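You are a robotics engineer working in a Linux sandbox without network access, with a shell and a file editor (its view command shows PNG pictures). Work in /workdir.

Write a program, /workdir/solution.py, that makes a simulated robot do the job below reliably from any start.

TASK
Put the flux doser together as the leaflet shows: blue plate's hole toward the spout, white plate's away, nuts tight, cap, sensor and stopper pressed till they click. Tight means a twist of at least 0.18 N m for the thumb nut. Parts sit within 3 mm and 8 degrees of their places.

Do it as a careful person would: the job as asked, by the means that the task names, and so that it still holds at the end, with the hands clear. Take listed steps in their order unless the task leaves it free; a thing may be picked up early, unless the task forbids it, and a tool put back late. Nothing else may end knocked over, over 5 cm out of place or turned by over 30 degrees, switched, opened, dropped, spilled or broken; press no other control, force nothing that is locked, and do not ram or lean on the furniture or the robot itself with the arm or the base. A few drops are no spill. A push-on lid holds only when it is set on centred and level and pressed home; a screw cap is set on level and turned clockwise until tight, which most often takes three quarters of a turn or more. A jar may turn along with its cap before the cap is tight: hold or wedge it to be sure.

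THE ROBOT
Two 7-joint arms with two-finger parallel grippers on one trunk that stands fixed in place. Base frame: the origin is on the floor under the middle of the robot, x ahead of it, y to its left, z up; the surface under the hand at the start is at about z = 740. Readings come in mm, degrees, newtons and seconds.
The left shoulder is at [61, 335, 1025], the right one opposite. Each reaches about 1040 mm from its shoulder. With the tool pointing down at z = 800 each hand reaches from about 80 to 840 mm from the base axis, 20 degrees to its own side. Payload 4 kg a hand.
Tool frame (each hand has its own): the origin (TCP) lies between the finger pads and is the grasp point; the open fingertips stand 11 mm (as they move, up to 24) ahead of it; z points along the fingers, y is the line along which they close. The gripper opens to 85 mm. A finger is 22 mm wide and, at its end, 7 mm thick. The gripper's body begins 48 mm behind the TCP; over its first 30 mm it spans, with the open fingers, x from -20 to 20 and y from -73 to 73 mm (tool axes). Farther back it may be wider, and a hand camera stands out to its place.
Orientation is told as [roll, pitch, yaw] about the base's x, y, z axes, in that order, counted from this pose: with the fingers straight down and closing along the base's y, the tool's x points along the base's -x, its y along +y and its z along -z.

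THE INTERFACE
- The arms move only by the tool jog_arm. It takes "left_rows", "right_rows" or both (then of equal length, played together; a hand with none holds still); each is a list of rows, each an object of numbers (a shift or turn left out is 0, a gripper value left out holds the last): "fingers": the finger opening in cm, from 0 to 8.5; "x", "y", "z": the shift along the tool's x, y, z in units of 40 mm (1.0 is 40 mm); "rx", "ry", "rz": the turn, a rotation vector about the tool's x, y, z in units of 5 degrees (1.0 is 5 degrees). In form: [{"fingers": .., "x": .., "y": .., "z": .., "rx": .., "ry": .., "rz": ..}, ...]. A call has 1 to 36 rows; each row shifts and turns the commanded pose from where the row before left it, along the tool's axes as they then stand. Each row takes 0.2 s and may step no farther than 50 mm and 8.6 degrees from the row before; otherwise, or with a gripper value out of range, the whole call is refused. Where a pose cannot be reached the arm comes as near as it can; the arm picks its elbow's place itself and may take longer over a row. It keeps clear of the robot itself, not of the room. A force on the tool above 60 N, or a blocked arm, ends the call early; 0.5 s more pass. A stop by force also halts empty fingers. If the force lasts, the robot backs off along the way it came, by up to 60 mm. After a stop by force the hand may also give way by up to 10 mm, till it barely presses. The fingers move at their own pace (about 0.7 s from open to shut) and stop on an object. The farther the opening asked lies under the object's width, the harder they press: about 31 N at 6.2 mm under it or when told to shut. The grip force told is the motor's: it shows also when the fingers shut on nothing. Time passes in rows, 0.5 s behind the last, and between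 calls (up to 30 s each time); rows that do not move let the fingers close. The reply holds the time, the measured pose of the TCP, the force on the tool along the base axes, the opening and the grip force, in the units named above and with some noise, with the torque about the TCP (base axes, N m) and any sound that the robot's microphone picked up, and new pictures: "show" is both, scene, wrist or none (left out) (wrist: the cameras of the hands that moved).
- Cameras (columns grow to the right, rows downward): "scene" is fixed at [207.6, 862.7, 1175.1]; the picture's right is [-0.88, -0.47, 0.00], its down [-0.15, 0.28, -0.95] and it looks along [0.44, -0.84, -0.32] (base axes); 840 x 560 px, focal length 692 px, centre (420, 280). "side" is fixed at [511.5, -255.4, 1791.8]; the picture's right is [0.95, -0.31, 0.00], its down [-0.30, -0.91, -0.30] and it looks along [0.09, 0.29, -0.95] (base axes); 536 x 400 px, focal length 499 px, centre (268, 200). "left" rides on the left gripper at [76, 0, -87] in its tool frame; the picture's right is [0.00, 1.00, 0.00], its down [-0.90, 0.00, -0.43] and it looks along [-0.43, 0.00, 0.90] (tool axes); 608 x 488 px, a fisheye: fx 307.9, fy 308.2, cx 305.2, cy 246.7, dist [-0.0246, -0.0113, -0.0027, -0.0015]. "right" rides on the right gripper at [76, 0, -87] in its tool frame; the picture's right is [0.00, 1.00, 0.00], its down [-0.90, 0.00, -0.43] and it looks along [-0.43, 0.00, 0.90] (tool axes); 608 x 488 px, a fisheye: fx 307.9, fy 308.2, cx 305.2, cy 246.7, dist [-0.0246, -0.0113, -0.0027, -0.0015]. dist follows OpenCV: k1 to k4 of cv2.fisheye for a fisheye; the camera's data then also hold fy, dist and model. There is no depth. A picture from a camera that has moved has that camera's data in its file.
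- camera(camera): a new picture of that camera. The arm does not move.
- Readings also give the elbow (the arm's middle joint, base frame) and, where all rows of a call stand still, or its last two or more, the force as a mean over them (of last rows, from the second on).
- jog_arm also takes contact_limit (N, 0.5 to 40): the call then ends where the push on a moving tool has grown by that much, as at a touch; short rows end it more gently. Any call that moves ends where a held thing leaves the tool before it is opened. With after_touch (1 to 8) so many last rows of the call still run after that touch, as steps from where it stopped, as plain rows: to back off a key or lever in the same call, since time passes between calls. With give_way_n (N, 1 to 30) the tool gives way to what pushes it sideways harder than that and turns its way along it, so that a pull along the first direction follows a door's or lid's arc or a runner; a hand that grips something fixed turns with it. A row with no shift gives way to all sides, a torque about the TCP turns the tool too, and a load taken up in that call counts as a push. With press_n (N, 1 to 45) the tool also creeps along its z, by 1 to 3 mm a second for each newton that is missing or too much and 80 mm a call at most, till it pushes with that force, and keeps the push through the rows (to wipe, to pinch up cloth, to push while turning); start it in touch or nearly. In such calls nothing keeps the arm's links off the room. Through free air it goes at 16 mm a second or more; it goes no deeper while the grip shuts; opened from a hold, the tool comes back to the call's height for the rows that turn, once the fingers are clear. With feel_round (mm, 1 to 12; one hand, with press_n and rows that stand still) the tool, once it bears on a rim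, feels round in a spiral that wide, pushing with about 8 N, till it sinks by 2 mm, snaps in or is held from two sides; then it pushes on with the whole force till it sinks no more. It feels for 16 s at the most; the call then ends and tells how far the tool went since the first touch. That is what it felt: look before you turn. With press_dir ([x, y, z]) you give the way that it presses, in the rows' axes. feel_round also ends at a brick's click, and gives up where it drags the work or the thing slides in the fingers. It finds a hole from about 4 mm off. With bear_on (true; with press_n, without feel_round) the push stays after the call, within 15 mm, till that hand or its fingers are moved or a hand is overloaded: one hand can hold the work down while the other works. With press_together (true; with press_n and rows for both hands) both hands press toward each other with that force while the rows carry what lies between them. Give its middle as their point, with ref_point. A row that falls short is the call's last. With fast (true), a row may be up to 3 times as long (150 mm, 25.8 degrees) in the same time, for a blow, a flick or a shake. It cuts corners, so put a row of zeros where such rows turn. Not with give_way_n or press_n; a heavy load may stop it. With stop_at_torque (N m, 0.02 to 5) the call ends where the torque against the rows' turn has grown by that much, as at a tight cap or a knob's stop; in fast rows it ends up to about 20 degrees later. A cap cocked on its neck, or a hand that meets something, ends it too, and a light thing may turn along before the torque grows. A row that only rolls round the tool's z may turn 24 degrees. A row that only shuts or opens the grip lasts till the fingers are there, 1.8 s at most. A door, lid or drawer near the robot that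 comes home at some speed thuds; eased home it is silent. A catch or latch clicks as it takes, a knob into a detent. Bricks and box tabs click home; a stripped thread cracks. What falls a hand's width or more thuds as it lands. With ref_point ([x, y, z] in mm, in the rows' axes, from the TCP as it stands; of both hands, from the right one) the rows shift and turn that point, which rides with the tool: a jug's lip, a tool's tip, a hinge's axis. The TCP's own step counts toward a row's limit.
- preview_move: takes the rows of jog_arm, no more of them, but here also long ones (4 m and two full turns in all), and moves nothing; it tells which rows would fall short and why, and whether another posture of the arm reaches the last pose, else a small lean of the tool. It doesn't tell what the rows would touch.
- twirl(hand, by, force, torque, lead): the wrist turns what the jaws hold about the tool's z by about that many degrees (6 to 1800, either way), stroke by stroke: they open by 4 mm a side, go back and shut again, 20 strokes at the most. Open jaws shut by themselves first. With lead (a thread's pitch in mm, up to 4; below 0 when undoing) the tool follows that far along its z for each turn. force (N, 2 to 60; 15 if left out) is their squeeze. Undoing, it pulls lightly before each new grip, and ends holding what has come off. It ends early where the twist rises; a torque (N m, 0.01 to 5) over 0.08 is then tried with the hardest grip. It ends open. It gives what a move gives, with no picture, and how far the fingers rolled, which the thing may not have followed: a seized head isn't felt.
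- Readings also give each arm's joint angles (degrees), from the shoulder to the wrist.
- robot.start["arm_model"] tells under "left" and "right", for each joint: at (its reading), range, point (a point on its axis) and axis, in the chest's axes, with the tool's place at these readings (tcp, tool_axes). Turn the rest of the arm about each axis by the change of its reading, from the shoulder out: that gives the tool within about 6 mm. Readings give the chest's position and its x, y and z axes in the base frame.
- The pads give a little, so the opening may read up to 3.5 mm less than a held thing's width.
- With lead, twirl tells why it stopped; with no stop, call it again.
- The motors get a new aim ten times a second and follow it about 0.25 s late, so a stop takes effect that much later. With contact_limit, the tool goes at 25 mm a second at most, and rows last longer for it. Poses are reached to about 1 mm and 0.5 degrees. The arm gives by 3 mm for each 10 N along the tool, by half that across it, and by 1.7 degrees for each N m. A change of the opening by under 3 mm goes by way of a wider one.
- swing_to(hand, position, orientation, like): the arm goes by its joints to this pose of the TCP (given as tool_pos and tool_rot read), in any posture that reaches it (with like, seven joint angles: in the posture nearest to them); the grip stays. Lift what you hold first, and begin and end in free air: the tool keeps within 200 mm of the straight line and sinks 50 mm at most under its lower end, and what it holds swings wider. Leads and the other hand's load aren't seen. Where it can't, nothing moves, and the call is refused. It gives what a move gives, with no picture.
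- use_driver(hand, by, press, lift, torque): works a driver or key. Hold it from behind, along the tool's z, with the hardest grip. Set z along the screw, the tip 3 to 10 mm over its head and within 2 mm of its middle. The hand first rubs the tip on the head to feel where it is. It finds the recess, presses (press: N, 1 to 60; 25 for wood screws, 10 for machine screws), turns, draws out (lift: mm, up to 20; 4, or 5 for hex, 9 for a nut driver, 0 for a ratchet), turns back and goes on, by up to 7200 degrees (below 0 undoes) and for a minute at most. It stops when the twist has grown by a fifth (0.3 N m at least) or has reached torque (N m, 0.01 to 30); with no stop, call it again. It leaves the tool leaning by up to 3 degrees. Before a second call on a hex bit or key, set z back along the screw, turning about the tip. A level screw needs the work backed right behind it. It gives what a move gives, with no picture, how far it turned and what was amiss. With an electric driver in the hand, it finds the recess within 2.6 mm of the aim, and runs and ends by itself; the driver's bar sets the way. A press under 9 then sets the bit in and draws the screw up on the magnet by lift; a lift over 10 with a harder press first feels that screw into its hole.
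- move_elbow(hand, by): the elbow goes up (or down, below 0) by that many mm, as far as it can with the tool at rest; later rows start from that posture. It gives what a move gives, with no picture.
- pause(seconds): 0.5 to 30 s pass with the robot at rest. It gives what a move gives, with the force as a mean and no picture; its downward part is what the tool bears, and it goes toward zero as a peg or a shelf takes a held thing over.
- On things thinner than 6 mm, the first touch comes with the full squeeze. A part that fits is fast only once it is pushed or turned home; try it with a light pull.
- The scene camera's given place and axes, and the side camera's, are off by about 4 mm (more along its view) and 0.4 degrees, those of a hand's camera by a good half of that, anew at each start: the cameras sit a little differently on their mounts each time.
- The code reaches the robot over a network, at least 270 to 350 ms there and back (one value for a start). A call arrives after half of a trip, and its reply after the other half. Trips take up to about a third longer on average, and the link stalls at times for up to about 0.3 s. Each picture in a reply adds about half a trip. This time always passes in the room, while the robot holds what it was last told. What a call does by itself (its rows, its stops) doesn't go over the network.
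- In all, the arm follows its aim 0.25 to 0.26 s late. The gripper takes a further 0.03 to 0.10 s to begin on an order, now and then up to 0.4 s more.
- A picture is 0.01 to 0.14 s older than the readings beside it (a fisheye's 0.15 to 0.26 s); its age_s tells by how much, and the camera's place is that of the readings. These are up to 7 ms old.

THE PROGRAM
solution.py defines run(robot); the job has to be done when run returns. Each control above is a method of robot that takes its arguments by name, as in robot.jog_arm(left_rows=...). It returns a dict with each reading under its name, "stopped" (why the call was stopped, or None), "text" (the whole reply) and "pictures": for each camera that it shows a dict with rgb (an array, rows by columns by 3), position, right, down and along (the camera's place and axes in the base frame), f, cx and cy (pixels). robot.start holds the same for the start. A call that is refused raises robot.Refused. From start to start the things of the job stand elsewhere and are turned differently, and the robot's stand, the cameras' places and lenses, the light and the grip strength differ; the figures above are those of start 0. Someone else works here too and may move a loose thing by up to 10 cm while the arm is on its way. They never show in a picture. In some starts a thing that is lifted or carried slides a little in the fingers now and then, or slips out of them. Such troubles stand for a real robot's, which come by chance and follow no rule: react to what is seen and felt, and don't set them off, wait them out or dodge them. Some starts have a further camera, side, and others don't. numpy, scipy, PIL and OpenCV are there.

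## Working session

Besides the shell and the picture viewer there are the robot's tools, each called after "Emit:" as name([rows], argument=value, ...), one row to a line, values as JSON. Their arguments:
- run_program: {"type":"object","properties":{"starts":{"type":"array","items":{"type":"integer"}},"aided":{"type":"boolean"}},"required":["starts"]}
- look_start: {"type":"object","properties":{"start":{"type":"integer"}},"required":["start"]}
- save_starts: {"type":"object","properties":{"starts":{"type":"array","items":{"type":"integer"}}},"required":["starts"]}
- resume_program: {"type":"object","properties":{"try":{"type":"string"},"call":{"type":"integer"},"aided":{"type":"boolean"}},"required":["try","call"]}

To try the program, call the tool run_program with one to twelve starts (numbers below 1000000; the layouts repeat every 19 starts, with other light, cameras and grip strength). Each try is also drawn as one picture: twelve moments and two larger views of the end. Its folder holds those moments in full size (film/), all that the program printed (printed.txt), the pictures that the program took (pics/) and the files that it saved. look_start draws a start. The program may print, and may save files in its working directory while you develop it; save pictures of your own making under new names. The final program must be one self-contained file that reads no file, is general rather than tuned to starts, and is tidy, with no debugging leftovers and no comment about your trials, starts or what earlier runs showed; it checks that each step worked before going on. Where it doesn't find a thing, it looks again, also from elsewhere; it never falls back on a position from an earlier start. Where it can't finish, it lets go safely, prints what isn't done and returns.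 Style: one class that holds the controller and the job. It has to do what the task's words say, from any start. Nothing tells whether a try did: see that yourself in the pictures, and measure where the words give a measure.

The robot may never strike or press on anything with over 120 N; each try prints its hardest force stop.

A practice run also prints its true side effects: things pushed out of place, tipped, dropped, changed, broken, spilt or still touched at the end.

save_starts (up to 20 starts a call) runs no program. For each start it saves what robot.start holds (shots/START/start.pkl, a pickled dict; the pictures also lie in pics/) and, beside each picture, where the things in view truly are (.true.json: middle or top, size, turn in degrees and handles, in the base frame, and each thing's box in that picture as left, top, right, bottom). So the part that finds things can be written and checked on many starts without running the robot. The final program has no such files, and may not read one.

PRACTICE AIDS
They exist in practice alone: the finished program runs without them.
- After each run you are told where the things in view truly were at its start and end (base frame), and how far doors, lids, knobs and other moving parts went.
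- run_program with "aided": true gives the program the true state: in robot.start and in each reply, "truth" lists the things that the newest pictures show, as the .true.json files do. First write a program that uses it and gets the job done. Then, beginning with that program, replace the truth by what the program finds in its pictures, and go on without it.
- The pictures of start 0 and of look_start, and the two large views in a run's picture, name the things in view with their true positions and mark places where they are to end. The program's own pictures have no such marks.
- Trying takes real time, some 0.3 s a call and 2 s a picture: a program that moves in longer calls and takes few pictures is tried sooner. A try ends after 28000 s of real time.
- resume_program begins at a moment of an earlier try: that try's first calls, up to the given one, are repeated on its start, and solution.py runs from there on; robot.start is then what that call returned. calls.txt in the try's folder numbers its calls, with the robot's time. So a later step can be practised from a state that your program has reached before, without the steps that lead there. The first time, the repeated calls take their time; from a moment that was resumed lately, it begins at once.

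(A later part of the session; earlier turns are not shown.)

```bash
cd /workdir && cat src/c_vision.py src/d_find.py
```

```text
    # ---- Seeing: outlines of known solids, fitted to the edges in the hand cameras' pictures ----

    def view_of(self, hand, picture, tool, opening):
        camera = np.eye(4)
        axes = np.column_stack([picture[key] for key in ('right', 'down', 'along')])
        camera[:3, :3] = Rotation.from_matrix(axes).as_matrix()
        camera[:3, 3] = picture['position']
        lens = (np.array([picture['f'], picture.get('fy', picture['f'])]),
                np.array([picture['cx'], picture['cy']]), np.array(picture.get('dist', np.zeros(4))))
        return View(hand, np.ascontiguousarray(picture['rgb'][..., :3]), lens, camera, tool, opening)

    def eye(self, view):
        """The camera's pose, corrected for how it sits on its mount."""
        return view.camera @ self.mount[view.hand]

    def project(self, view, points, eye=None):
        local = carry(inverse(self.eye(view) if eye is None else eye), points)
        focal, centre, dist = view.lens
        off_axis = np.hypot(local[..., 0], local[..., 1]) + 1e-9
        angle = np.minimum(np.arctan2(off_axis, local[..., 2]), 1.3)
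        bent = angle * np.polyval([*dist[::-1], 1], angle ** 2)
        return centre + focal * local[..., :2] * (bent / off_axis)[..., None]

    @staticmethod
    def hidden(solids, points, eye):
        """Which points have one of the solids between them and the eye."""
        ray = eye - points + 1e-6
        result = np.zeros(len(points), bool)
        for form, x, y, half_x, half_y, low, high in solids:
            if low == high or form == 'glass':
                continue
            start = points - (x, y, (low + high) / 2)
            half = np.array([half_x, half_y, (high - low) / 2]) - 0.15
            first, second = (-half - start) / ray, (half - start) / ray
            near, far = np.minimum(first, second).max(1), np.maximum(first, second).min(1)
            if form == 'rod':
                a, b = (ray[:, :2] ** 2).sum(1), (start[:, :2] * ray[:, :2]).sum(1)
                root = np.sqrt(np.maximum(b * b - a * ((start[:, :2] ** 2).sum(1) - half[0] ** 2), 0))
                near, far = np.maximum(near, (-b - root) / a), np.minimum(far, (root - b) / a)
            result |= (near < far) & (far > 0) & (near < 1)
        return result

    def in_sight(self, view, points, screens=()):
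        """Which points lie within the picture, covered neither by the gripper nor by the screens (solids, pose)."""
        pixels = self.project(view, points)
        focal, centre, _ = view.lens
        size = np.array(view.image.shape[1::-1])
        showing = (length((pixels - centre) / focal) < 0.96) & ((pixels > 5) & (pixels < size - 6)).all(1)
        for solids, place in [(self.gripper(view.opening), view.tool), *screens]:
            back = inverse(place)
            showing &= ~self.hidden(solids, carry(back, points), carry(back, self.eye(view)[:3, 3]))
        return showing

    @staticmethod
    def edges(solid, eye, step):
        """Points along one solid's rims and upright edges, and the directions of these."""
        form, x, y, half_x, half_y, low, high = solid
        lines, points, directions = [], [], []
        if form == 'box':
            corners = [(x + i * half_x, y + j * half_y) for i, j in ((1, 1), (-1, 1), (-1, -1), (1, -1))]
            lines += [((*corners[i - 1], z), (*corners[i], z)) for z in {low, high} for i in range(4)]
        else:
            angle = np.linspace(0, 2 * np.pi, max(12, int(2 * np.pi * half_x / step)), endpoint=False)
            for z in {low, high}:
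                points.append(np.c_[x + half_x * np.cos(angle), y + half_x * np.sin(angle), 0 * angle + z])
                directions.append(np.c_[-np.sin(angle), np.cos(angle), 0 * angle])
            offset = eye[:2] - (x, y)
            aside = np.arccos(min(1, half_x / (length(offset) + 1e-9)))
            corners = [(x + half_x * np.cos(angle), y + half_x * np.sin(angle))
                       for angle in np.radians(heading(offset)) + np.array([aside, -aside]) if aside]
        if high > low:
            lines += [((*corner, low), (*corner, high)) for corner in corners]
        for start, end in np.array(lines, float).reshape(-1, 2, 3):
            count = int(length(np.cross(end - start, eye - start)) / length(eye - start) / step)
            points.append(start + np.outer((np.arange(count) + 0.5) / max(count, 1), end - start))
            directions.append(np.tile((end - start) / length(end - start), (count, 1)))
        return np.vstack(points), np.vstack(directions)

    def outline(self, solids, eye, step):
        """The edges of a part that show from the eye, in the part's frame."""
        bodies = [solid for solid in solids if solid[6] > solid[5] and solid[0] != 'glass']
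        found = []
        for solid in solids:
            points, directions = self.edges(solid, eye, step)
            keep = ~self.hidden(bodies, points, eye)
            for form, x, y, half_x, half_y, low, high in bodies if solid in bodies else ():
                across = np.abs(points[:, :2] - (x, y)) / (half_x - 0.1, half_y - 0.1)
                within = (across.max(1) if form == 'box' else length(across)) < 1
                keep &= ~(within & (points[:, 2] >= low) & (points[:, 2] <= high))
            found.append(np.hstack([points, directions])[keep])
        found = np.vstack(found)
        return found[:, :3], found[:, 3:]

    def match_edges(self, view, solids, pose, reach, screens=()):
        """Pairs each outline point with the picture's edge within reach (pixels) across it."""
        eye = self.eye(view)[:3, 3]
        step = max(2.5 * length(eye - pose[:3, 3]) / view.lens[0][0], max(s[3] for s in solids) / 40)
        local, directions = self.outline(solids, carry(inverse(pose), eye), step)
        points = carry(pose, local)
        keep = self.in_sight(view, points, screens)
        if keep.sum() < 4:
            return None
        local, directions = local[keep], directions[keep]
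        pixels = self.project(view, points[keep])
        along = self.project(view, carry(pose, local + 0.1 * directions)) - pixels
        along /= length(along)[:, None] + 1e-12
        normal = along[:, ::-1] * (1, -1)
        offsets = np.arange(-reach - 1.5, reach + 1.6, 0.5)
        grid = pixels[:, None] + offsets[:, None] * normal[:, None]
        image = view.image.astype(np.float32)
        rows = [cv2.remap(image, (grid + shift * along[:, None]).astype(np.float32), None, cv2.INTER_CUBIC)
                for shift in (-1, 0, 1)]
        profile = sum(rows) / 3
        slope = length(profile[:, 2:] - profile[:, :-2])
        slope = (slope[:, 2:] + 2 * slope[:, 1:-1] + slope[:, :-2]) / 4
        before, at, after = slope[:, :-2], slope[:, 1:-1], slope[:, 2:]
        merit = np.sqrt(at) * ((at >= before) & (at >= after)) * np.exp(-0.5 * (offsets[3:-3] / (0.7 * reach)) ** 2)
        each, best = np.arange(len(local)), merit.argmax(1)
        before, at, after = before[each, best], at[each, best], after[each, best]
        shift = offsets[3:-3][best] + 0.25 * np.clip((after - before) / (2 * at - before - after + 1e-6), -1, 1)
        faint = 2 if solids[0][0] == 'glass' else 5
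        strength = np.where(merit[each, best] > 0, at, 0)
        return local, normal, (pixels * normal).sum(1) + shift, strength ** 2 / (strength ** 2 + faint ** 2)

    def fit(self, solids, views, pose, spread, reaches=(6, 4, 2.5, 1.5), axes=None, screens=(), calibrate=False):
        """Moves a part's pose till its outline lies on the pictures' edges.

        spread is how far the pose may plausibly be off (three shifts, three turns) along the given
        axes. With calibrate, the mount of the views' camera is corrected too. Returns the pose and
        the share of the outline that was found.
        """
        frame = np.eye(4)
        frame[:3, :3] = (pose if axes is None else axes)[:3, :3]
        frame[:3, 3] = carry(pose, (0, 0, max(solid[6] for solid in solids) / 2))
        scale = np.r_[spread, MOUNT_SPREAD if calibrate else np.zeros(6)]
        free = np.flatnonzero(scale)
        state = np.zeros(12)

        def placed(values):
            return frame @ pose_of(values[:3], values[3:6]) @ inverse(frame) @ pose

        def misses(values, pairs):
            place = placed(values)
            return np.concatenate([
                (self.project(view, carry(place, local),
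                              view.camera @ pose_of(values[6:9], values[9:]) if calibrate else None)
                 * normal).sum(1) - target for view, (local, normal, target, _) in pairs])

        for reach in reaches:
            pairs = [(view, self.match_edges(view, solids, placed(state), reach, screens)) for view in views]
            pairs = [pair for pair in pairs if pair[1] is not None]
            if not pairs:
                return pose, 0.0
            trust = np.concatenate([match[3] for _, match in pairs])
            miss = misses(state, pairs)
            slopes = np.column_stack([(misses(state + 0.01 * np.eye(12)[i], pairs) - miss) / 0.01 for i in free])
            start, first = state[free], miss
            for width in np.geomspace(reach / 2, reach / 4, 5):
                weight = trust / (1 + (miss / width) ** 2) ** 2 / (2 * width) ** 2
                stiffness = np.diag(scale[free] ** -2.0)
                change = np.linalg.solve(slopes.T @ (slopes * weight[:, None]) + stiffness,
                                         -slopes.T @ (weight * first) - stiffness @ start)
                state[free], miss = start + change, first + slopes @ change
            if calibrate:
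                self.mount[views[0].hand] = pose_of(state[6:9], state[9:])
        return placed(state), float(np.mean(trust * np.exp(-0.5 * (miss / 0.6) ** 2)))

    # ---- Finding: maps of the table from above, searched for each part's colour and outline ----

    def plan_view(self, view, level, xs, ys, screens):
        """A picture redrawn as if it showed a level plane from above, and how much each cell counts."""
        points = plane(xs, ys, TABLE + level)
        image = cv2.remap(view.image, self.project(view, points).astype(np.float32), None, cv2.INTER_LINEAR)
        coarse = points[::3, ::3]
        seen = self.in_sight(view, coarse.reshape(-1, 3)).reshape(coarse.shape[:2]).astype(np.uint8)
        seen = cv2.erode(np.kron(seen, np.ones((3, 3), np.uint8))[:len(xs), :len(ys)], np.ones((7, 7)))
        if screens:
            seen &= self.in_sight(view, points.reshape(-1, 3), screens).reshape(seen.shape)
        ray = self.eye(view)[:3, 3] - points
        weight = seen * (ray[..., 2] / length(ray)) ** 6 * (300 / length(ray)) ** 2
        return image.astype(np.float32), weight.astype(np.float32)

    def table_colour(self, view):
        """The colour of the bare table in a picture."""
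        x, y, z = self.eye(view)[:3, 3]
        span = np.linspace(-1, 1, 60) * (z - TABLE)
        points = plane(x + span, y + span, TABLE).reshape(-1, 3)
        points = points[self.in_sight(view, points)]
        pixels = self.project(view, points).astype(int)
        colours = view.image[pixels[:, 1], pixels[:, 0]].astype(float) + 1
        logs = np.log(colours[::4])
        crowd = (length(logs[:, None] - logs[None]) < 0.15).sum(1) * (colours[::4].mean(1) < 190)
        return np.median(colours[length(np.log(colours) - logs[crowd.argmax()]) < 0.3], 0)

    def chart(self, views, level, xs, ys, screens):
        """Colours relative to the table's, and edge directions (at double angle), merged over the views."""
        total = np.zeros((len(xs), len(ys), 6), np.float32)
        for view in views:
            x, y, z = self.eye(view)[:3, 3]
            rows, columns = (np.flatnonzero(np.abs(axis - middle) < 1.3 * (z - TABLE) + 40)
                             for axis, middle in ((xs, x), (ys, y)))
            if min(len(rows), len(columns)) < 8:
                continue
            image, weight = self.plan_view(view, level, xs[rows], ys[columns], screens)
            image /= self.grey[view.hand].astype(np.float32)
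            dx, dy = (cv2.Sobel(np.sqrt(image), -1, *order, scale=1 / 8) for order in ((0, 1), (1, 0)))
            tensor = np.stack([(dx * dx - dy * dy).sum(2), (2 * dx * dy).sum(2)], -1)
            energy = (dx * dx + dy * dy).sum(2)
            tensor /= (0.5 * energy + blurred(energy, 2.5) + 0.012 ** 2)[..., None]
            total[rows[0]:rows[-1] + 1, columns[0]:columns[-1] + 1] += (
                np.dstack([image, tensor, np.ones_like(weight)]) * weight[..., None])
        seen = total[..., 5] > 1e-3
        merged = total[..., :5] / np.maximum(total[..., 5:], 1e-3)
        return np.where(seen[..., None], merged[..., :3], 1), merged[..., 3:], seen

    def charts(self, views, xs, ys, floor=0, screens=()):
        """The charts on which to look for a part that rests this high over the table."""
        return {level: self.chart(views, floor + level, xs, ys, screens) for level in LEVELS}

    @staticmethod
    def has_colour(colours, name):
        """Which of these colours (relative to the table's) go by that name."""
        colours = np.asarray(colours, np.float32)
        hsv = cv2.cvtColor(colours.reshape(1, -1, 3), cv2.COLOR_RGB2HSV).reshape(colours.shape)
        hue, tolerance, saturation, value, _ = COLOURS[name]
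        return ((np.abs(wrap(hsv[..., 0] - hue)) <= tolerance)
                & (hsv[..., 1] >= saturation[0]) & (hsv[..., 1] <= saturation[1])
                & (hsv[..., 2] >= value[0]) & (hsv[..., 2] <= value[1]))

    def solids_of(self, name):
        return self.assembly() if name == 'drive' else PARTS[name].solids

    def screens(self, name):
        """What may cover a loose part in a picture."""
        return [] if self.drive is None or name == 'drive' else [(self.assembly(), self.drive)]

    def rest_of(self, name, tilt):
        """A part's pose when it rests on the table at this tilt, with its middle over the origin."""
        if not tilt:
            return pose_of((0, 0, TABLE))
        part = PARTS[name]
        pose = pose_of(turn=(0, tilt, 0)) @ spin(-part.holds[0][2]) @ pose_of((0, 0, -height_of(name) / 2))
        points = np.vstack([self.surface(part.solids, 1), (0, 0, height_of(name))])
        return raised(pose, TABLE - carry(pose, points)[:, 2].min())

    def candidates(self, name, tilt, charts, xs, ys, count):
        """The likeliest poses on the charts of a part that rests at this tilt."""
        part, rest = PARTS[name], self.rest_of(name, tilt)
        points, directions = self.outline(self.solids_of(name), carry(inverse(rest), (0, 0, 5000)), CELL)
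        points, directions = carry(raised(rest, -TABLE), points), directions @ rest[:3, :3].T
        low = points[:, 2] < max(LEVELS) + 10
        points, directions = points[low], directions[low]
        levels = np.array(LEVELS)[np.abs(points[:, 2:] - LEVELS).argmin(1)]
        radius = length(points[:, :2]).max()
        size = [fft.next_fast_len(len(axis) + int(radius / CELL) + 2) for axis in (xs, ys)]
        fields = {level: fft.fft2(blurred(charts[level][1], 0.7) @ np.complex64([1, 1j]), size)
                  for level in set(levels)}
        period = 360 if tilt % 180 or name == 'holder' else min(part.symmetry, 180)
        yaws = np.arange(0, period or 1, 240 / radius)
        scores = np.zeros((len(yaws), len(xs), len(ys)), np.float32)
        for score, yaw in zip(scores, yaws):
            cells = np.rint(carry(spin(yaw), points)[:, :2] / CELL).astype(int)
            phase = np.exp(2j * np.radians(heading(directions.T) + yaw + 90)) / len(points)
            product = 0
            for level, field in fields.items():
                kernel = np.zeros(size, np.complex64)
                np.add.at(kernel, tuple(cells.T), phase * (levels == level))
                product = product + field * fft.fft2(kernel).conj()
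            score[:] = fft.ifft2(product).real[:len(xs), :len(ys)]
        colours = charts[30 if name == 'sensor' and not tilt else np.sort(levels)[len(levels) // 2]][0]
        coloured = blurred(self.has_colour(colours, part.colour), radius / CELL / 2.5 + 0.8)
        merit = scores.max(0) * np.minimum(coloured / {'grey': 0.8, 'clear': 1}.get(part.colour, 0.2), 1) ** 2
        return [pose_of((xs[i], ys[j], 0), (0, 0, yaws[scores[:, i, j].argmax()])) @ rest
                for i, j in peaks_of(merit, 0.04, count)]

    def odd_spots(self, name, chart, xs, ys):
        """The places on a chart where something unknown, of about a part's size, stands out from the table."""
        colours, _, seen = chart
        known = cKDTree(np.vstack([self.obstacles(name), self.clutter])[:, :2])
        bare = (known.query(plane(xs, ys, 0)[..., :2], distance_upper_bound=9)[0] > 8) & seen
        logs = np.log(colours + 1e-3)
        table = blurred(logs * bare[..., None], 16) / (blurred(bare, 16)[..., None] + 1e-6)
        odd = np.minimum(np.abs(logs - table).max(2), 0.2) * bare
        radius = 3 + PARTS[name].solids[0][3] / CELL / 2
        merit = blurred(odd, radius) - blurred(odd, 3 * radius)
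        return [pose_of((xs[i], ys[j], 0)) for i, j in peaks_of(merit, 0.02, 5)]

    def best_views(self, views, pose, count=3):
        """The views that show a place from nearest."""
        middle = carry(pose, [(0, 0, 15)])
        showing = [view for view in views if self.in_sight(view, middle)[0]]
        return sorted(showing, key=lambda view: length((self.eye(view)[:3, 3] - middle[0]) * (2, 2, 1)))[:count]

    def colour_share(self, name, views, pose):
        """The share of a part's surface that shows its colour, if it has that pose."""
        part = PARTS[name]
        points = self.surface(part.solids, 3)
        if name == 'sensor':
            points = points[(points[:, 2] > 20) & (points[:, 2] < 43)]
        for form, x, y, half_x, _, low, high in part.solids:
            if low == high and form != 'seam':
                points = points[length(points[:, :2] - (x, y)) > half_x + 1]
        points, found = carry(pose, points), [np.zeros(0)]
        for view in views:
            showing = points[self.in_sight(view, points, [(part.solids, pose), *self.screens(name)])]
            columns, rows = np.rint(self.project(view, showing)).astype(int).T
            if len(showing):
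                found.append(self.has_colour(view.image[rows, columns] / self.grey[view.hand], part.colour))
        return np.concatenate(found).sum() / max(1, sum(map(len, found)))

    @staticmethod
    def surface(solids, step):
        """Points all over the solids' faces."""
        found = []
        for form, x, y, half_x, half_y, low, high in solids:
            if high > low:
                axes = [np.linspace(-1, 1, int(2 * half / step) + 2) for half in (half_x, half_y, (high - low) / 2)]
                grid = np.stack(np.meshgrid(*axes), -1).reshape(-1, 3)
                grid = grid[np.abs(grid[:, :2] if form == 'glass' else grid).max(1) == 1]
                if form != 'box':
                    grid[:, :2] *= (np.abs(grid[:, :2]).max(1) / (length(grid[:, :2]) + 1e-9))[:, None]
                found.append(grid * (half_x, half_y, (high - low) / 2) + (x, y, (low + high) / 2))
        return np.vstack(found)

    def rate(self, name, views, pose, share):
        """How well a pose agrees with the pictures: the share of its outline, cut if it is off-colour or hidden."""
        part = PARTS[name]
        points = carry(pose, self.surface(part.solids, 8))
        showing = np.mean([self.in_sight(view, points, self.screens(name)).mean() for view in views] or 0)
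        coloured = self.colour_share(name, views, pose) / COLOURS[part.colour][4]
        return share * min(1, coloured) ** 2 * min(1, showing / 0.4)

    def examine(self, name, views, pose, scatter=0):
        """Fits a part near this pose, at its height and tilt; returns the pose and how well it agrees.

        If it agrees poorly, the fit is also tried from guesses that lie off by the scatter.
        """
        part, solids = PARTS[name], self.solids_of(name)
        views, lying = self.best_views(views, pose), is_lying(pose)
        spread = (4, 4, 0, 0, 0, 10 if lying else 6 if part.symmetry else 0)
        fit = partial(self.fit, solids, views, spread=spread, axes=np.eye(4), screens=self.screens(name))
        best = fit(pose)
        if scatter and best[1] < 0.72:
            best = best_of([best] + [fit(shift @ pose) for shift in around(scatter)])
        if part.symmetry == 360:
            ways = [self.fit(part.solids[-1:], views, way, (0.7, 0.7, 0, 0, 0, 0), (2.5, 1.5), screens=[(solids, way)])
                    for way in (best[0], best[0] @ spin(180))]
            best = fit(best_of(ways)[0], reaches=(4, 2.5, 1.5))
        if lying:
            best = best_of([best] + [fit(turned(name, best[0], (0, 0, yaw))) for yaw in (90, 180, 270)])
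        return best[0], self.rate(name, views, *best)

    def examine_freely(self, name, views, pose):
        """Like examine, for a part that may lean on something."""
        views = self.best_views(views, pose, 4)
        pose, share = self.fit(PARTS[name].solids, views, pose, (6, 6, 6, 10, 10, 10), (9, 6, 4, 2.5, 1.5),
                               screens=self.screens(name))
        if not PARTS[name].symmetry:
            pose = pose @ spin(heading(-pose[2]))
        return pose, self.rate(name, views, pose, share)

    def detect(self, name, tilt, views, charts, xs, ys):
        """The best pose in a region for a part that rests at this tilt, and its score."""
        found = []
        for pose in self.candidates(name, tilt, charts, xs, ys, 60):
            if len(found) < 6 and not self.taken(pose, name):
                found.append(self.examine(name, views, pose))
                if found[-1][1] > SURE and not tilt:
                    break
        return best_of(found)

    def locate(self, names, views, xs, ys, least=LIKELY):
        """Looks for these parts, upright, within a region of the table and notes where they are."""
        charts = self.charts(views, xs, ys)
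        for name in names:
            self.loose.pop(name, None)
        for name in sorted(names, key=lambda name: name == 'barrel'):
            pose, score = self.detect(name, 0, views, charts, xs, ys)
            if score > least:
                self.loose[name] = pose
        return charts

    def detect_faint(self, name, views, charts, xs, ys):
        """Like detect, for a colourless part on its side, whose outline hardly shows on the charts."""
        found, rest = [], self.rest_of(name, 90)
        for spot in self.odd_spots(name, charts[15], xs, ys):
            fit = partial(self.fit, PARTS[name].solids, self.best_views(views, spot @ rest),
                          spread=(6, 6, 0, 0, 0, 15), axes=np.eye(4), screens=self.screens(name))
            pose, _ = best_of([fit(shift @ spot @ spin(yaw) @ rest)
                               for shift in [np.eye(4)] + around(9, 5) for yaw in range(0, 180, 30)])
            pose, score = self.examine(name, views, pose, 4)
            if not self.taken(pose, name):
                found.append((pose, score))
                if score > SURE:
                    break
        return best_of(found)

    def detect_leaning(self, name, views, guesses):
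        """Like detect, for a part at any tilt near one of these poses."""
        part, dice = PARTS[name], np.random.default_rng(self.troubles)
        ends = np.outer((0, height_of(name)), (0, 0, 1))
        found, polished = [self.examine_freely(name, views, pose) for pose in guesses], []
        while found and len(polished) < 4:
            best = best_of(found)
            found = [other for other in found if length(carry(other[0], ends) - carry(best[0], ends)).max() > 14]
            for turn in [12, 70 if name in TUMBLES and part.colour not in PLAIN else 12] * 12:
                guess = turned(name, best[0], dice.normal(0, turn, 3))
                guess[:3, 3] += dice.normal(0, 2 + part.solids[0][3] / 8, 3)
                best = best_of([best, self.examine_freely(name, views, guess)])
            polished.append(best)
        pose, score = best_of([result for result in polished if not self.is_decoy(result[0])])
        if score and is_standing(pose):
            pose = pose_of((*pose[:2, 3], TABLE), (0, 0, heading(pose[:, 0])))
        return pose, score - 0.1

    def detect_on_table(self, name, fallen, views, xs, ys):
        """Like detect, for a part that, if it has fallen, may have tumbled or lie on something low."""
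        charts, found = self.charts(views, xs, ys), []
        for tilt in resting_tilts(name) if fallen else (0,):
            if tilt == 90 and PARTS[name].colour in PLAIN:
                pose, score = self.detect_faint(name, views, charts, xs, ys)
            else:
                pose, score = self.detect(name, tilt, views, charts, xs, ys)
            found.append((pose, score - 0.05 * bool(tilt)))
        if fallen and best_of(found)[1] < SURE:
            poses = [pose for pose in self.candidates(name, 0, charts, xs, ys, 30) if not self.is_foreign(pose[:2, 3])]
            found.append(self.detect_leaning(name, views, [raised(pose, LEDGE) for pose in poses[:3]]))
        return best_of(found)

    def detect_at_drive(self, name, views):
        """Like detect, for a part that has fallen into its place, onto the drive or against it."""
        part, grid = PARTS[name], grid_around(self.drive, 150)
        guesses = [raised(self.seat_of(name), height) for height in range(0, part.entry, 7)]
        for floor in (0, LEDGE, max(solid[6] for solid in self.assembly() if solid[3] > 30)):
            charts = self.charts(views, *grid, floor, self.screens(name))
            for tilt in (0,) if part.colour in PLAIN else resting_tilts(name):
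                poses = filter(self.is_at_drive, self.candidates(name, tilt, charts, *grid, 30))
                guesses += [raised(pose, floor) for pose in poses if not self.is_decoy(pose)][:4]
        return self.detect_leaning(name, views, guesses)

    def is_at_drive(self, pose):
        return length(pose[:2, 3] - self.drive[:2, 3]) < 125

    def is_decoy(self, pose):
        """Whether the part has twice proved not to lie like this."""
        return sum(length(pose[:2, 3] - other[:2, 3]) < 8 and abs(tilt_of(pose) - tilt_of(other)) < 6
                   for other in self.decoys) > 1

    def is_foreign(self, spot, clutter=True):
        """Whether a spot on the table is out of reach or holds a thing that isn't part of the job."""
        return (length(np.abs(spot) - SHOULDER[:2]) > 900
                or clutter and (length(np.vstack([self.clutter, self.leaflet])[:, :2] - spot) < 7).any())

    def taken(self, pose, name):
        """Whether a part cannot be resting on the table in this pose."""
        middle = carry(pose, (0, 0, height_of(name) / 2))[:2]
        return (self.is_foreign(middle, tilt_of(pose) > 5) or self.is_decoy(pose)
                or (length(self.known_points(name)[:, :2] - middle) < 7).any())

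    def map_clutter(self, chart, xs, ys):
        """Notes what else is on the table: low things, and leaflets that lean back from their front edge."""
        colours, _, seen = chart
        grid = plane(xs, ys, TABLE + 20)
        distance = cKDTree(self.known_points()[:, :2]).query(grid[..., :2], distance_upper_bound=30)[0]
        odd = ((np.abs(np.log(colours + 1e-3)).max(2) > 0.3) | ~seen) & (distance > 25)
        self.clutter = grid[::3, ::3][odd[::3, ::3]]
        paper = colours.mean(2) * (self.has_colour(colours, 'white') & (distance > 10))
        front = (np.roll(paper, -3, 0) > 1.3 * np.roll(colours.mean(2), 4, 0)).astype(np.uint8)
        front[(xs < 550) | (xs > xs[-8])] = 0
        front = cv2.morphologyEx(front, cv2.MORPH_OPEN, np.ones((1, 41), np.uint8)) > 0
        feet = grid[:, ::4][(front & ~np.roll(front, 1, 0))[:, ::4]] - (-4, 0, 20)
        self.leaflet = (feet[:, None] + np.outer(np.arange(0, 270, 9), (0.55, 0, 1))).reshape(-1, 3)
```

```bash
cd /workdir && cat src/e_move.py src/f_plan.py
```

```text
    # ---- Moving ----

    def read(self, reply):
        self.heard += reply['text']
        for hand in SIDES:
            if f'{hand}_tool_pos' in reply:
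                tool = pose_of(reply[f'{hand}_tool_pos'])
                tool[:3, :3] = Rotation.from_euler('xyz', reply[f'{hand}_tool_rot'], degrees=True).as_matrix()
                self.tool[hand] = tool @ DOWN
                self.opening[hand] = reply[f'{hand}_width']
                self.joints[hand] = reply[f'{hand}_joint angles']
                self.force[hand] = np.array(reply[f'{hand}_contact_force'], float)
        return reply

    def look(self, hand):
        picture = self.read(self.robot.camera(camera=hand))['pictures'][hand]
        return self.view_of(hand, picture, self.tool[hand], self.opening[hand])

    def reset_goal(self, hand):
        """Takes the tool's measured pose for its commanded one, which the robot doesn't tell."""
        self.goal[hand], self.doubt[hand] = self.tool[hand], 1

    def is_at(self, hand, pose):
        miss = inverse(self.tool[hand]) @ pose
        return length(miss[:3, 3]) < 9 and length(turn_of(miss)) < 4

    def update_goal(self, hand, rows):
        """Carries the commanded pose along the rows; returns whether the tool has followed them."""
        for row in rows:
            values = np.array([row.get(key, 0) for key in ROW_KEYS])
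            self.goal[hand] = self.goal[hand] @ pose_of(40 * values[:3], 5 * values[3:])
        if not self.is_at(hand, self.goal[hand]):
            self.fell_short.add(hand)
            return False
        if length(self.force[hand]) < 2.5:
            # A tool in free air shows the commanded pose, but for backlash.
            self.goal[hand] = blend(self.goal[hand], self.tool[hand], self.doubt[hand])
            self.doubt[hand] = max(0.3, self.doubt[hand] / 2)
        return True

    def jog(self, hand, rows, **options):
        """Plays any number of rows, as far as the arm follows; returns what touch stopped them, or None."""
        for first in range(0, len(rows), 36):
            batch = [{key: float(value) for key, value in row.items()} for row in rows[first:first + 36]]
            stopped = self.read(self.robot.jog_arm(**{f'{hand}_rows': batch}, **options))['stopped']
            followed = not stopped and 'press_n' not in options and self.update_goal(hand, batch)
            if not followed:
                self.reset_goal(hand)
            self.check_hold()
            if not followed:
                return stopped
        return None

    def check_hold(self):
        if self.held and self.opening[self.held.hand] < 8:
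            lost, self.held = self.held, None
            self.trail.append(self.tool[lost.hand])
            raise RuntimeError(f'the {lost.name} slipped out of the fingers')

    def follow(self, hand, poses, step=45, opening=None, **options):
        """Sets the fingers if told to, then leads the tool through these poses, easing it in and out."""
        stations = [self.goal[hand]]
        for pose in poses:
            here = stations[-1]
            count = int(max(length(pose[:3, 3] - here[:3, 3]) / step, length(turn_of(inverse(here) @ pose)) / 8)) + 1
            stations += [blend(here, pose, (i + 1) / count) for i in range(count)]
        if not options:
            stations.insert(1, blend(*stations[:2], 0.3))
            stations.insert(-1, blend(*stations[-2:], 0.75))
        rows = [] if opening is None else [{'fingers': min(opening, 85) / 10}]
        return self.jog(hand, rows + list(map(row_between, stations, stations[1:])), **options)

    def arrive(self, hand, poses, **options):
        """Like follow, for a way that has to be free."""
        if self.follow(hand, poses, **options) or not self.is_at(hand, poses[-1]):
            raise RuntimeError(f'the {hand} hand was held up on its way')

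    def go_to_level(self, hand, level, **options):
        """Moves the tool straight up or down."""
        tool = self.tool[hand]
        return self.follow(hand, [self.within_reach(hand, raised(tool, level - tool[2, 3]))], **options)

    @staticmethod
    def wrist_offset(hand, tool):
        """From the shoulder to the wrist."""
        return tool[:3, 3] - WRIST * tool[:3, 2] - np.multiply(SHOULDER, (1, SIDES[hand], 1))

    def within_reach(self, hand, tool):
        """The pose, drawn level toward the shoulder as far as it is out of reach."""
        offset = self.wrist_offset(hand, tool)
        spare = np.sqrt(max(REACH ** 2 - offset[2] ** 2, 0)) / length(offset[:2]) - 1
        return pose_of((*(offset[:2] * min(spare, 0)), 0)) @ tool

    def wrist_angles(self, hand, tool):
        """The wrist's swing and bend, and its twist from one end of its range, with the elbow up."""
        offset = self.wrist_offset(hand, tool)
        span = length(offset)
        corner = np.arccos(np.clip((FOREARM ** 2 + span ** 2 - UPPER_ARM ** 2) / (2 * FOREARM * span), -1, 1))
        forearm = Rotation.from_euler('ZY', (np.radians(heading(offset)), np.arccos(offset[2] / span) + corner))
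        local = forearm.as_matrix().T @ tool[:3, :3]
        return heading(local[:, 2]), tilt_of(local), SIDES[hand] * (heading(local[2]) + 180) % 360

    def attitude(self, hand, tool):
        """The tool's lean (a rotation vector), its yaw, and that yaw counted like the wrist's twist."""
        axis = np.cross((0, 0, -1), tool[:3, 2])
        lean = axis / (length(axis) + 1e-12) * np.degrees(np.arctan2(length(axis), -tool[2, 2]))
        yaw = heading((pose_of(turn=-lean) @ tool)[:3, 1]) - 90
        swing, _, twist = self.wrist_angles(hand, tool)
        twist = twist if abs(swing) < 110 else 180
        return lean, yaw, twist + wrap(SIDES[hand] * (yaw - heading(self.wrist_offset(hand, tool))) - twist)

    def flying_level(self, tool, points):
        """The height at which a tool in this place and attitude clears the points with its wrist and its load."""
        def top(centre, radius):
            return points[length(points[:, :2] - centre[:2]) < radius, 2].max(initial=TABLE + 58)

        hang = max(25, length(self.held.pose[:3, 3]) + 4 if self.held else 0)
        wrist = [top(tool[:3, 3] - back * tool[:3, 2], 75) + back * tool[2, 2] + 55 for back in (180, 280)]
        return max(top(tool[:3, 3], 125) + hang + 9, *wrist)

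    def travel(self, hand, target, opening=None):
        """Goes to a pose over the top of everything in the way, turning the way that the wrist allows."""
        start, target = self.tool[hand], self.within_reach(hand, target)
        (lean, yaw, twist), (new_lean, _, new_twist) = self.attitude(hand, start), self.attitude(hand, target)
        twist += 360 * round((180 - self.joints[hand][6] - twist) / 360)
        if abs(wrap(new_twist - twist)) < 25 and -15 < twist + wrap(new_twist - twist) < 375:
            new_twist = twist + wrap(new_twist - twist)
        turn = (SIDES[hand] * (new_twist - twist)
                + wrap(heading(self.wrist_offset(hand, target)) - heading(self.wrist_offset(hand, start))))
        distance = length(target[:2, 3] - start[:2, 3])
        shares = np.linspace(0, 1, int(max(distance / 35, np.hypot(turn, length(new_lean - lean)) / 7.5)) + 2)
        path = [pose_of(start[:3, 3] + share * (target[:3, 3] - start[:3, 3]), lean + share * (new_lean - lean))
                @ spin(yaw + share * turn) @ DOWN for share in shares]
        points = self.obstacles()
        needed = np.array([self.flying_level(pose, points) for pose in path])
        needed[0], needed[-1] = max(needed[0], start[2, 3]), max(needed[-1], target[2, 3])
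        needed = np.minimum(np.maximum.accumulate(needed), np.maximum.accumulate(needed[::-1])[::-1])
        needed = (needed[None] - 28 * np.abs(np.arange(len(path))[:, None] - np.arange(len(path)))).max(1)
        path = [self.within_reach(hand, raised(pose, z - pose[2, 3])) for pose, z in zip(path, needed)]
        if distance < 12 and abs(turn) < 12:
            path = []
        if abs(self.opening[hand] - (opening or 0)) < 3:
            opening = None
        if path and path[-1][2, 3] > target[2, 3] + 15:
            self.arrive(hand, path, opening=opening)
            self.arrive(hand, [target], step=10, contact_limit=8)
        else:
            self.arrive(hand, path + [target], opening=opening)

    def swing_home(self, hand):
        side = SIDES[hand]
        self.read(self.robot.swing_to(hand=hand, position=[HOME[0], side * HOME[1], HOME[2]],
                                      orientation=[0, 0, side * 45], like=HOME_JOINTS))
        self.reset_goal(hand)
        self.fell_short.discard(hand)
        self.check_hold()

    def is_cramped(self, hand):
        _, _, elbow, _, swing, bend, _ = self.joints[hand]
        return hand in self.fell_short or abs(elbow) > 65 or abs(swing) > 120 or bend < -5

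    def park(self, hand):
        """Takes a hand out of the other's way and gives its arm the usual posture."""
        home = pose_of(np.multiply(HOME, (1, SIDES[hand], 1)), (0, 0, SIDES[hand] * 45)) @ DOWN
        if self.is_cramped(hand):
            self.go_to_level(hand, HOME[2] - 30)
        elif not self.is_at(hand, home):
            self.travel(hand, home)
        if self.is_cramped(hand) or np.abs(np.subtract(self.joints[hand], HOME_JOINTS)).max() > 30:
            self.swing_home(hand)

    def use(self, hand):
        """Makes room for this hand, and eases its arm."""
        for other in sorted(SIDES, key=lambda other: other == hand):
            if other != hand or self.is_cramped(hand):
                self.park(other)
        self.active = hand

    # ---- Planning grasps ----

    def assembly(self):
        """The drive with all that sits on it, as solids in the drive's frame."""
        return [(form, x + seat[0], y + seat[1], half_x, half_y, low + seat[2], high + seat[2])
                for name in ['drive'] + self.built for seat in [PARTS[name].seat]
                for form, x, y, half_x, half_y, low, high in PARTS[name].solids]

    def known_points(self, but=None):
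        """Points all over the loose parts and the drive, but for one of them; overhangs reach down to the table."""
        things = [(PARTS[name].solids, pose) for name, pose in self.loose.items() if name != but]
        if self.drive is not None and but != 'drive':
            overhangs = [(form, x, y, *halves, 0, low) for form, x, y, *halves, low, high in self.assembly()
                         if y > 30 and high > low]
            things.append((self.assembly() + overhangs + [SPOUT], self.drive))
        return np.vstack([np.zeros((0, 3))] + [carry(pose, self.surface(solids, 6)) for solids, pose in things])

    def clearance(self, tool, opening, points):
        """How near the gripper comes to those of the points that stand above its fingertips."""
        floor = (tool @ pose_of((0, 0, self.fingertip(opening))))[2, 3] - 11 * abs(tool[2, 0])
        floor = TABLE if abs(tool[2, 0]) > 0.55 else floor
        near = length(points[:, :2] - (tool[:2, 3] - 150 * tool[:2, 2])) < 190 + 60 * abs(tool[2, 0])
        local = carry(inverse(tool), points[(points[:, 2] > floor) & near])
        nearest = 30.0
        for form, x, y, half_x, half_y, low, high in self.gripper(opening) + CAMERA:
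            outside = np.abs(local - (x, y, (low + high) / 2))
            if form == 'rod':
                outside[:, 0], outside[:, 1] = length(outside[:, :2]), 0
            outside -= (half_x, half_y, (high - low) / 2)
            nearest = (length(np.maximum(outside, 0)) + np.minimum(outside.max(1), 0)).min(initial=nearest)
        return nearest

    def body_height(self, tool):
        """How high the gripper's body and its camera stay over the table."""
        corners = [(x + side * half_x, 0, high) for _, x, _, half_x, _, _, high in self.gripper(85) + CAMERA
                   for side in (-1, 1) if high < -20]
        return carry(tool, corners)[:, 2].min() - TABLE

    def has_failed(self, tool):
        """Whether the fingers have come down much like this before, in vain."""
        return any(length(tool[:3, 3] - other[:3, 3]) < 12 and abs(tool[:3, 1] @ other[:3, 1]) > 0.94
                   and tool[:3, 2] @ other[:3, 2] > 0.97 for other in self.misgrips)

    def stance_cost(self, hand, tool, opening, points, headroom):
        """How awkward a tool pose is; infinite if it is out of reach or the gripper doesn't fit there."""
        offset = self.wrist_offset(hand, tool)
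        stretch, steep = length(offset + (0, 0, headroom)), abs(tool[2, 0]) > 0.55
        if stretch > REACH or length(offset[:2]) < (330 if steep else 250) or self.has_failed(tool):
            return np.inf
        swing, bend, twist = self.wrist_angles(hand, tool)
        if abs(swing) > 100 or not 25 * steep < bend < 105:
            return np.inf
        room = min(self.clearance(tool, opening, points), self.body_height(tool) - 3)
        if room < 1:
            return np.inf
        twist = abs(twist - 180)
        return (max(0, stretch - 690) / 6 + twist / 100 + max(0, twist - (125 if steep else 150)) / 3
                + max(0, abs(swing) - 65) / 3 + max(0, bend - 90, 15 - bend) / 2 + 2 * max(0, 10 - room)
                + max(0, 10 - self.clearance(tool, opening, self.clutter)))

    def grips(self, name):
        """The ways to hold an upright part: the grip, the part's width there, and a cost."""
        found = []
        for x, y, yaw, width, tips in PARTS[name].holds:
            aside = 8 * (width == RING)
            for lean in LEANS:
                edge = pose_of((x, y, tips + (11 - aside) * np.sin(np.radians(abs(lean)))), (0, 0, yaw)) @ DOWN
                back = pose_of((np.copysign(aside, lean), 0, -self.fingertip(width)))
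                cost = max(lean, -1.5 * lean) + np.hypot(x, y) / 10 + aside
                found.append((edge @ pose_of(turn=(0, lean, 0)) @ back, width, cost))
        return found

    def turning_grips(self, name, tilt, new_tilt):
        """Like grips, for a tumbled part that is to rest at a new tilt: the tool leans one way, then the other."""
        _, width, low, high, floor = TUMBLES[name]
        rests = self.rest_of(name, tilt), self.rest_of(name, new_tilt)
        tips = np.mgrid[-12:13, 0:1, -8:17].reshape(3, -1).T
        corners = tips[:, None] + [(-11, 0, 0), (11, 0, 0)]
        found = []
        for yaw, lean in np.mgrid[0:360:180, -180:180:5].reshape(2, -1).T:
            frame = (pose_of((0, 0, (low + high) / 2), (0, 0, PARTS[name].holds[0][2] + yaw))
                     @ DOWN @ pose_of(turn=(0, lean, 0)))
            leans = np.array([heading([-tool[2, 2], tool[2, 0]]) for tool in (rest @ frame for rest in rests)])
            if leans.min() < -45 or leans.max() > 68:
                continue
            waist = carry(inverse(frame), np.outer(np.arange(low, high), (0, 0, 1))) - tips[:, None]
            covered = ((np.abs(waist[..., 0]) < 10) & (waist[..., 2] < -0.5) & (waist[..., 2] > -28)).sum(1)
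            taking, leaving = (carry(rest @ frame, corners)[..., 2].min(1) - TABLE - 2 for rest in rests)
            costs = 2 * np.maximum(0, 16 - covered) + 2 * np.maximum(0, -leaving) + np.abs(tips[:, 0]) / 5
            too_low = carry(frame, corners)[..., 2].min(1) < floor
            costs[(covered < 4) | (taking < 0) | (leaving < -6) | too_low] = np.inf
            if costs.min() < np.inf:
                grip = frame @ pose_of(tips[costs.argmin()] - (0, 0, self.fingertip(width)))
                found.append((grip, width, costs.min() + (leans - 8) @ (leans - 8) / 200))
        return found

    @staticmethod
    def variants(name, pose):
        """All poses in which a part looks as it does in this one, and is gripped alike."""
        period = 360 if is_lying(pose) else PARTS[name].symmetry or 15
        return [pose @ spin(yaw) for yaw in range(0, 360, period)]

    def best_stance(self, hand, grip, opening, poses, points, headroom):
        return min(((self.stance_cost(hand, pose @ grip, opening, points, headroom), pose) for pose in poses),
                   key=lambda option: option[0])

    def seat_of(self, name):
        return self.drive @ pose_of(PARTS[name].seat)

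    def nearer_hand(self, place):
        return min(SIDES, key=lambda hand: length(self.wrist_offset(hand, pose_of(place[:3, 3]) @ DOWN)))

    def obstacles(self, but=None):
        return np.vstack([self.known_points(but), self.leaflet])

    def plan(self, name, pose):
        """The best grasp with which one hand can take a part from this pose to its seat, or None."""
        part, points = PARTS[name], self.obstacles(name)
        best = Grasp(np.inf, *[None] * 6)
        for grip, width, cost in sorted(self.grips(name), key=lambda option: option[2]) if is_standing(pose) else ():
            upright = -grip[2, 2] > np.cos(np.radians(1 if part.fastening == 'screw' else 10))
            for hand in SIDES if upright and cost < best.cost and width != RING else ():
                picking, start = self.best_stance(hand, grip, width + 18, self.variants(name, pose), points, 15)
                if cost + picking < best.cost:
                    placing, seat = self.best_stance(hand, grip, width + 10, self.variants(name, self.seat_of(name)),
                                                     points, part.entry + 10)
                    total = cost + picking + placing
                    if total < best.cost:
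                        best = Grasp(total, hand, grip, width, start, inverse(self.drive) @ seat, None)
        return best if best.hand else None

    def pick_options(self, name, pose, grips):
        """The grasps that are possible with these grips, the best first."""
        points, options = self.obstacles(name), []
        for grip, width, cost in grips:
            for hand in SIDES:
                picking, start = self.best_stance(hand, grip, width + 18, self.variants(name, pose), points, 15)
                if picking < np.inf:
                    options.append(Grasp(cost + picking, hand, grip, width, start, None, None))
        return sorted(options, key=lambda option: option.cost)

    def free_place(self, name, grasp, tilt=0):
        """A pose on a bare spot of the table where a part in this grasp can be put, to be taken on from there."""
        points, rest = self.obstacles(name), self.rest_of(name, tilt)
        spots = np.mgrid[380:740:15, -300:301:15].reshape(2, -1).T
        radius = length(carry(rest, self.surface(PARTS[name].solids, 10))[:, :2]).max()
        room = cKDTree(np.vstack([points, self.clutter])[:, :2]).query(spots)[0] - radius
        stretches = [length(spots - np.multiply(SHOULDER[:2], (1, SIDES[hand])))
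                     for hand in (grasp.hand, self.nearer_hand(self.seat_of(name)))]
        usable = (room > 15) & (np.max(stretches, 0) < 690)
        cost = length(spots - grasp.pose[:2, 3]) + 8 * np.maximum(0, (75 if tilt else 55) - room)
        onward = self.turning_grips(name, tilt, next_tilt(tilt)) if tilt else None
        for spot in spots[usable][np.argsort(cost[usable])][:90:3]:
            poses = [pose_of((*spot, 0), (0, 0, yaw)) @ rest for yaw in range(0, 360, 15)]
            costs = np.array([self.stance_cost(grasp.hand, pose @ grasp.grip, grasp.width + 18, points, 60)
                              + abs(wrap(heading(pose[:, 1]) - heading(grasp.pose[:, 1]))) / 30 for pose in poses])
            if tilt:
                costs += [min([option.cost for option in self.pick_options(name, pose, onward)], default=np.inf)
                          if cost < 25 else np.inf for pose, cost in zip(poses, costs)]
            best = poses[costs.argmin()]
            if costs.min() < 90 if tilt else costs.min() < 25 and self.plan(name, best):
                return best
        return None

    def plan_relay(self, name, pose):
        """A grasp that takes a part to a better spot or brings it nearer to upright, or None."""
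        tilt = min(resting_tilts(name), key=lambda tilt: abs(tilt - tilt_of(pose)))
        for new_tilt in (next_tilt(tilt), tilt) if tilt else (0,):
            grips = self.turning_grips(name, tilt, new_tilt) if tilt else self.grips(name)
            for grasp in self.pick_options(name, pose, grips)[:4]:
                place = self.free_place(name, grasp, new_tilt)
                if place is not None:
                    return grasp._replace(place=place)
        return None

    def plan_drag(self, name, pose):
        """A way to drag a part into the open with the closed fingertips on its top, or None."""
        points, body = self.obstacles(name), carry(pose, self.surface(PARTS[name].solids, 4))
        if body[:, 2].min() > TABLE + 2 * LEDGE:
            return None
        others = cKDTree(np.vstack([points, self.clutter])[:, :2])
        if is_lying(pose):
            spots = np.outer((0.25, 0.5, 0.75), (0, 0, height_of(name)))
            ways = [side * pose[:2, axis] for axis in ((2,) if height_of(name) > 20 else (1, 2)) for side in (1, -1)]
        else:
            spots = [(x, y, 0) for x, y in {hold[:2] for hold in PARTS[name].holds}]
            ways = [shift[:2, 3] for shift in around(1, 12)]
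        shift = max((way * far for way in ways for far in (45, 80)), key=lambda shift: -length(shift) / 2 + sum(
            others.query(body[:, :2] + share * shift)[0].min() for share in (0.2, 0.5, 1)))
        shift, options = pose_of((*shift, 0)), []
        leans = [np.zeros(3)] + [lean[:3, 3] for angle in (14, 28) for lean in around(angle, 8)]
        for spot, hand, yaw, lean in product(carry(pose, spots), SIDES, range(0, 360, 30), leans):
            top = body[length(body[:, :2] - spot[:2]) < 28, 2].max()
            tool = pose_of((*spot[:2], top), lean) @ spin(yaw) @ DOWN @ pose_of((0, 0, -self.fingertip(0)))
            cost = length(lean) / 3 + length(spot - body.mean(0)) / 5 + self.stance_cost(hand, tool, 0, points, 15)
            if cost < np.inf and self.stance_cost(hand, shift @ tool, 0, points, 15) < np.inf:
                options.append(Grasp(cost, hand, inverse(pose) @ tool, 0, pose, None, shift @ pose))
        return min(options, key=lambda option: option.cost, default=None)
```

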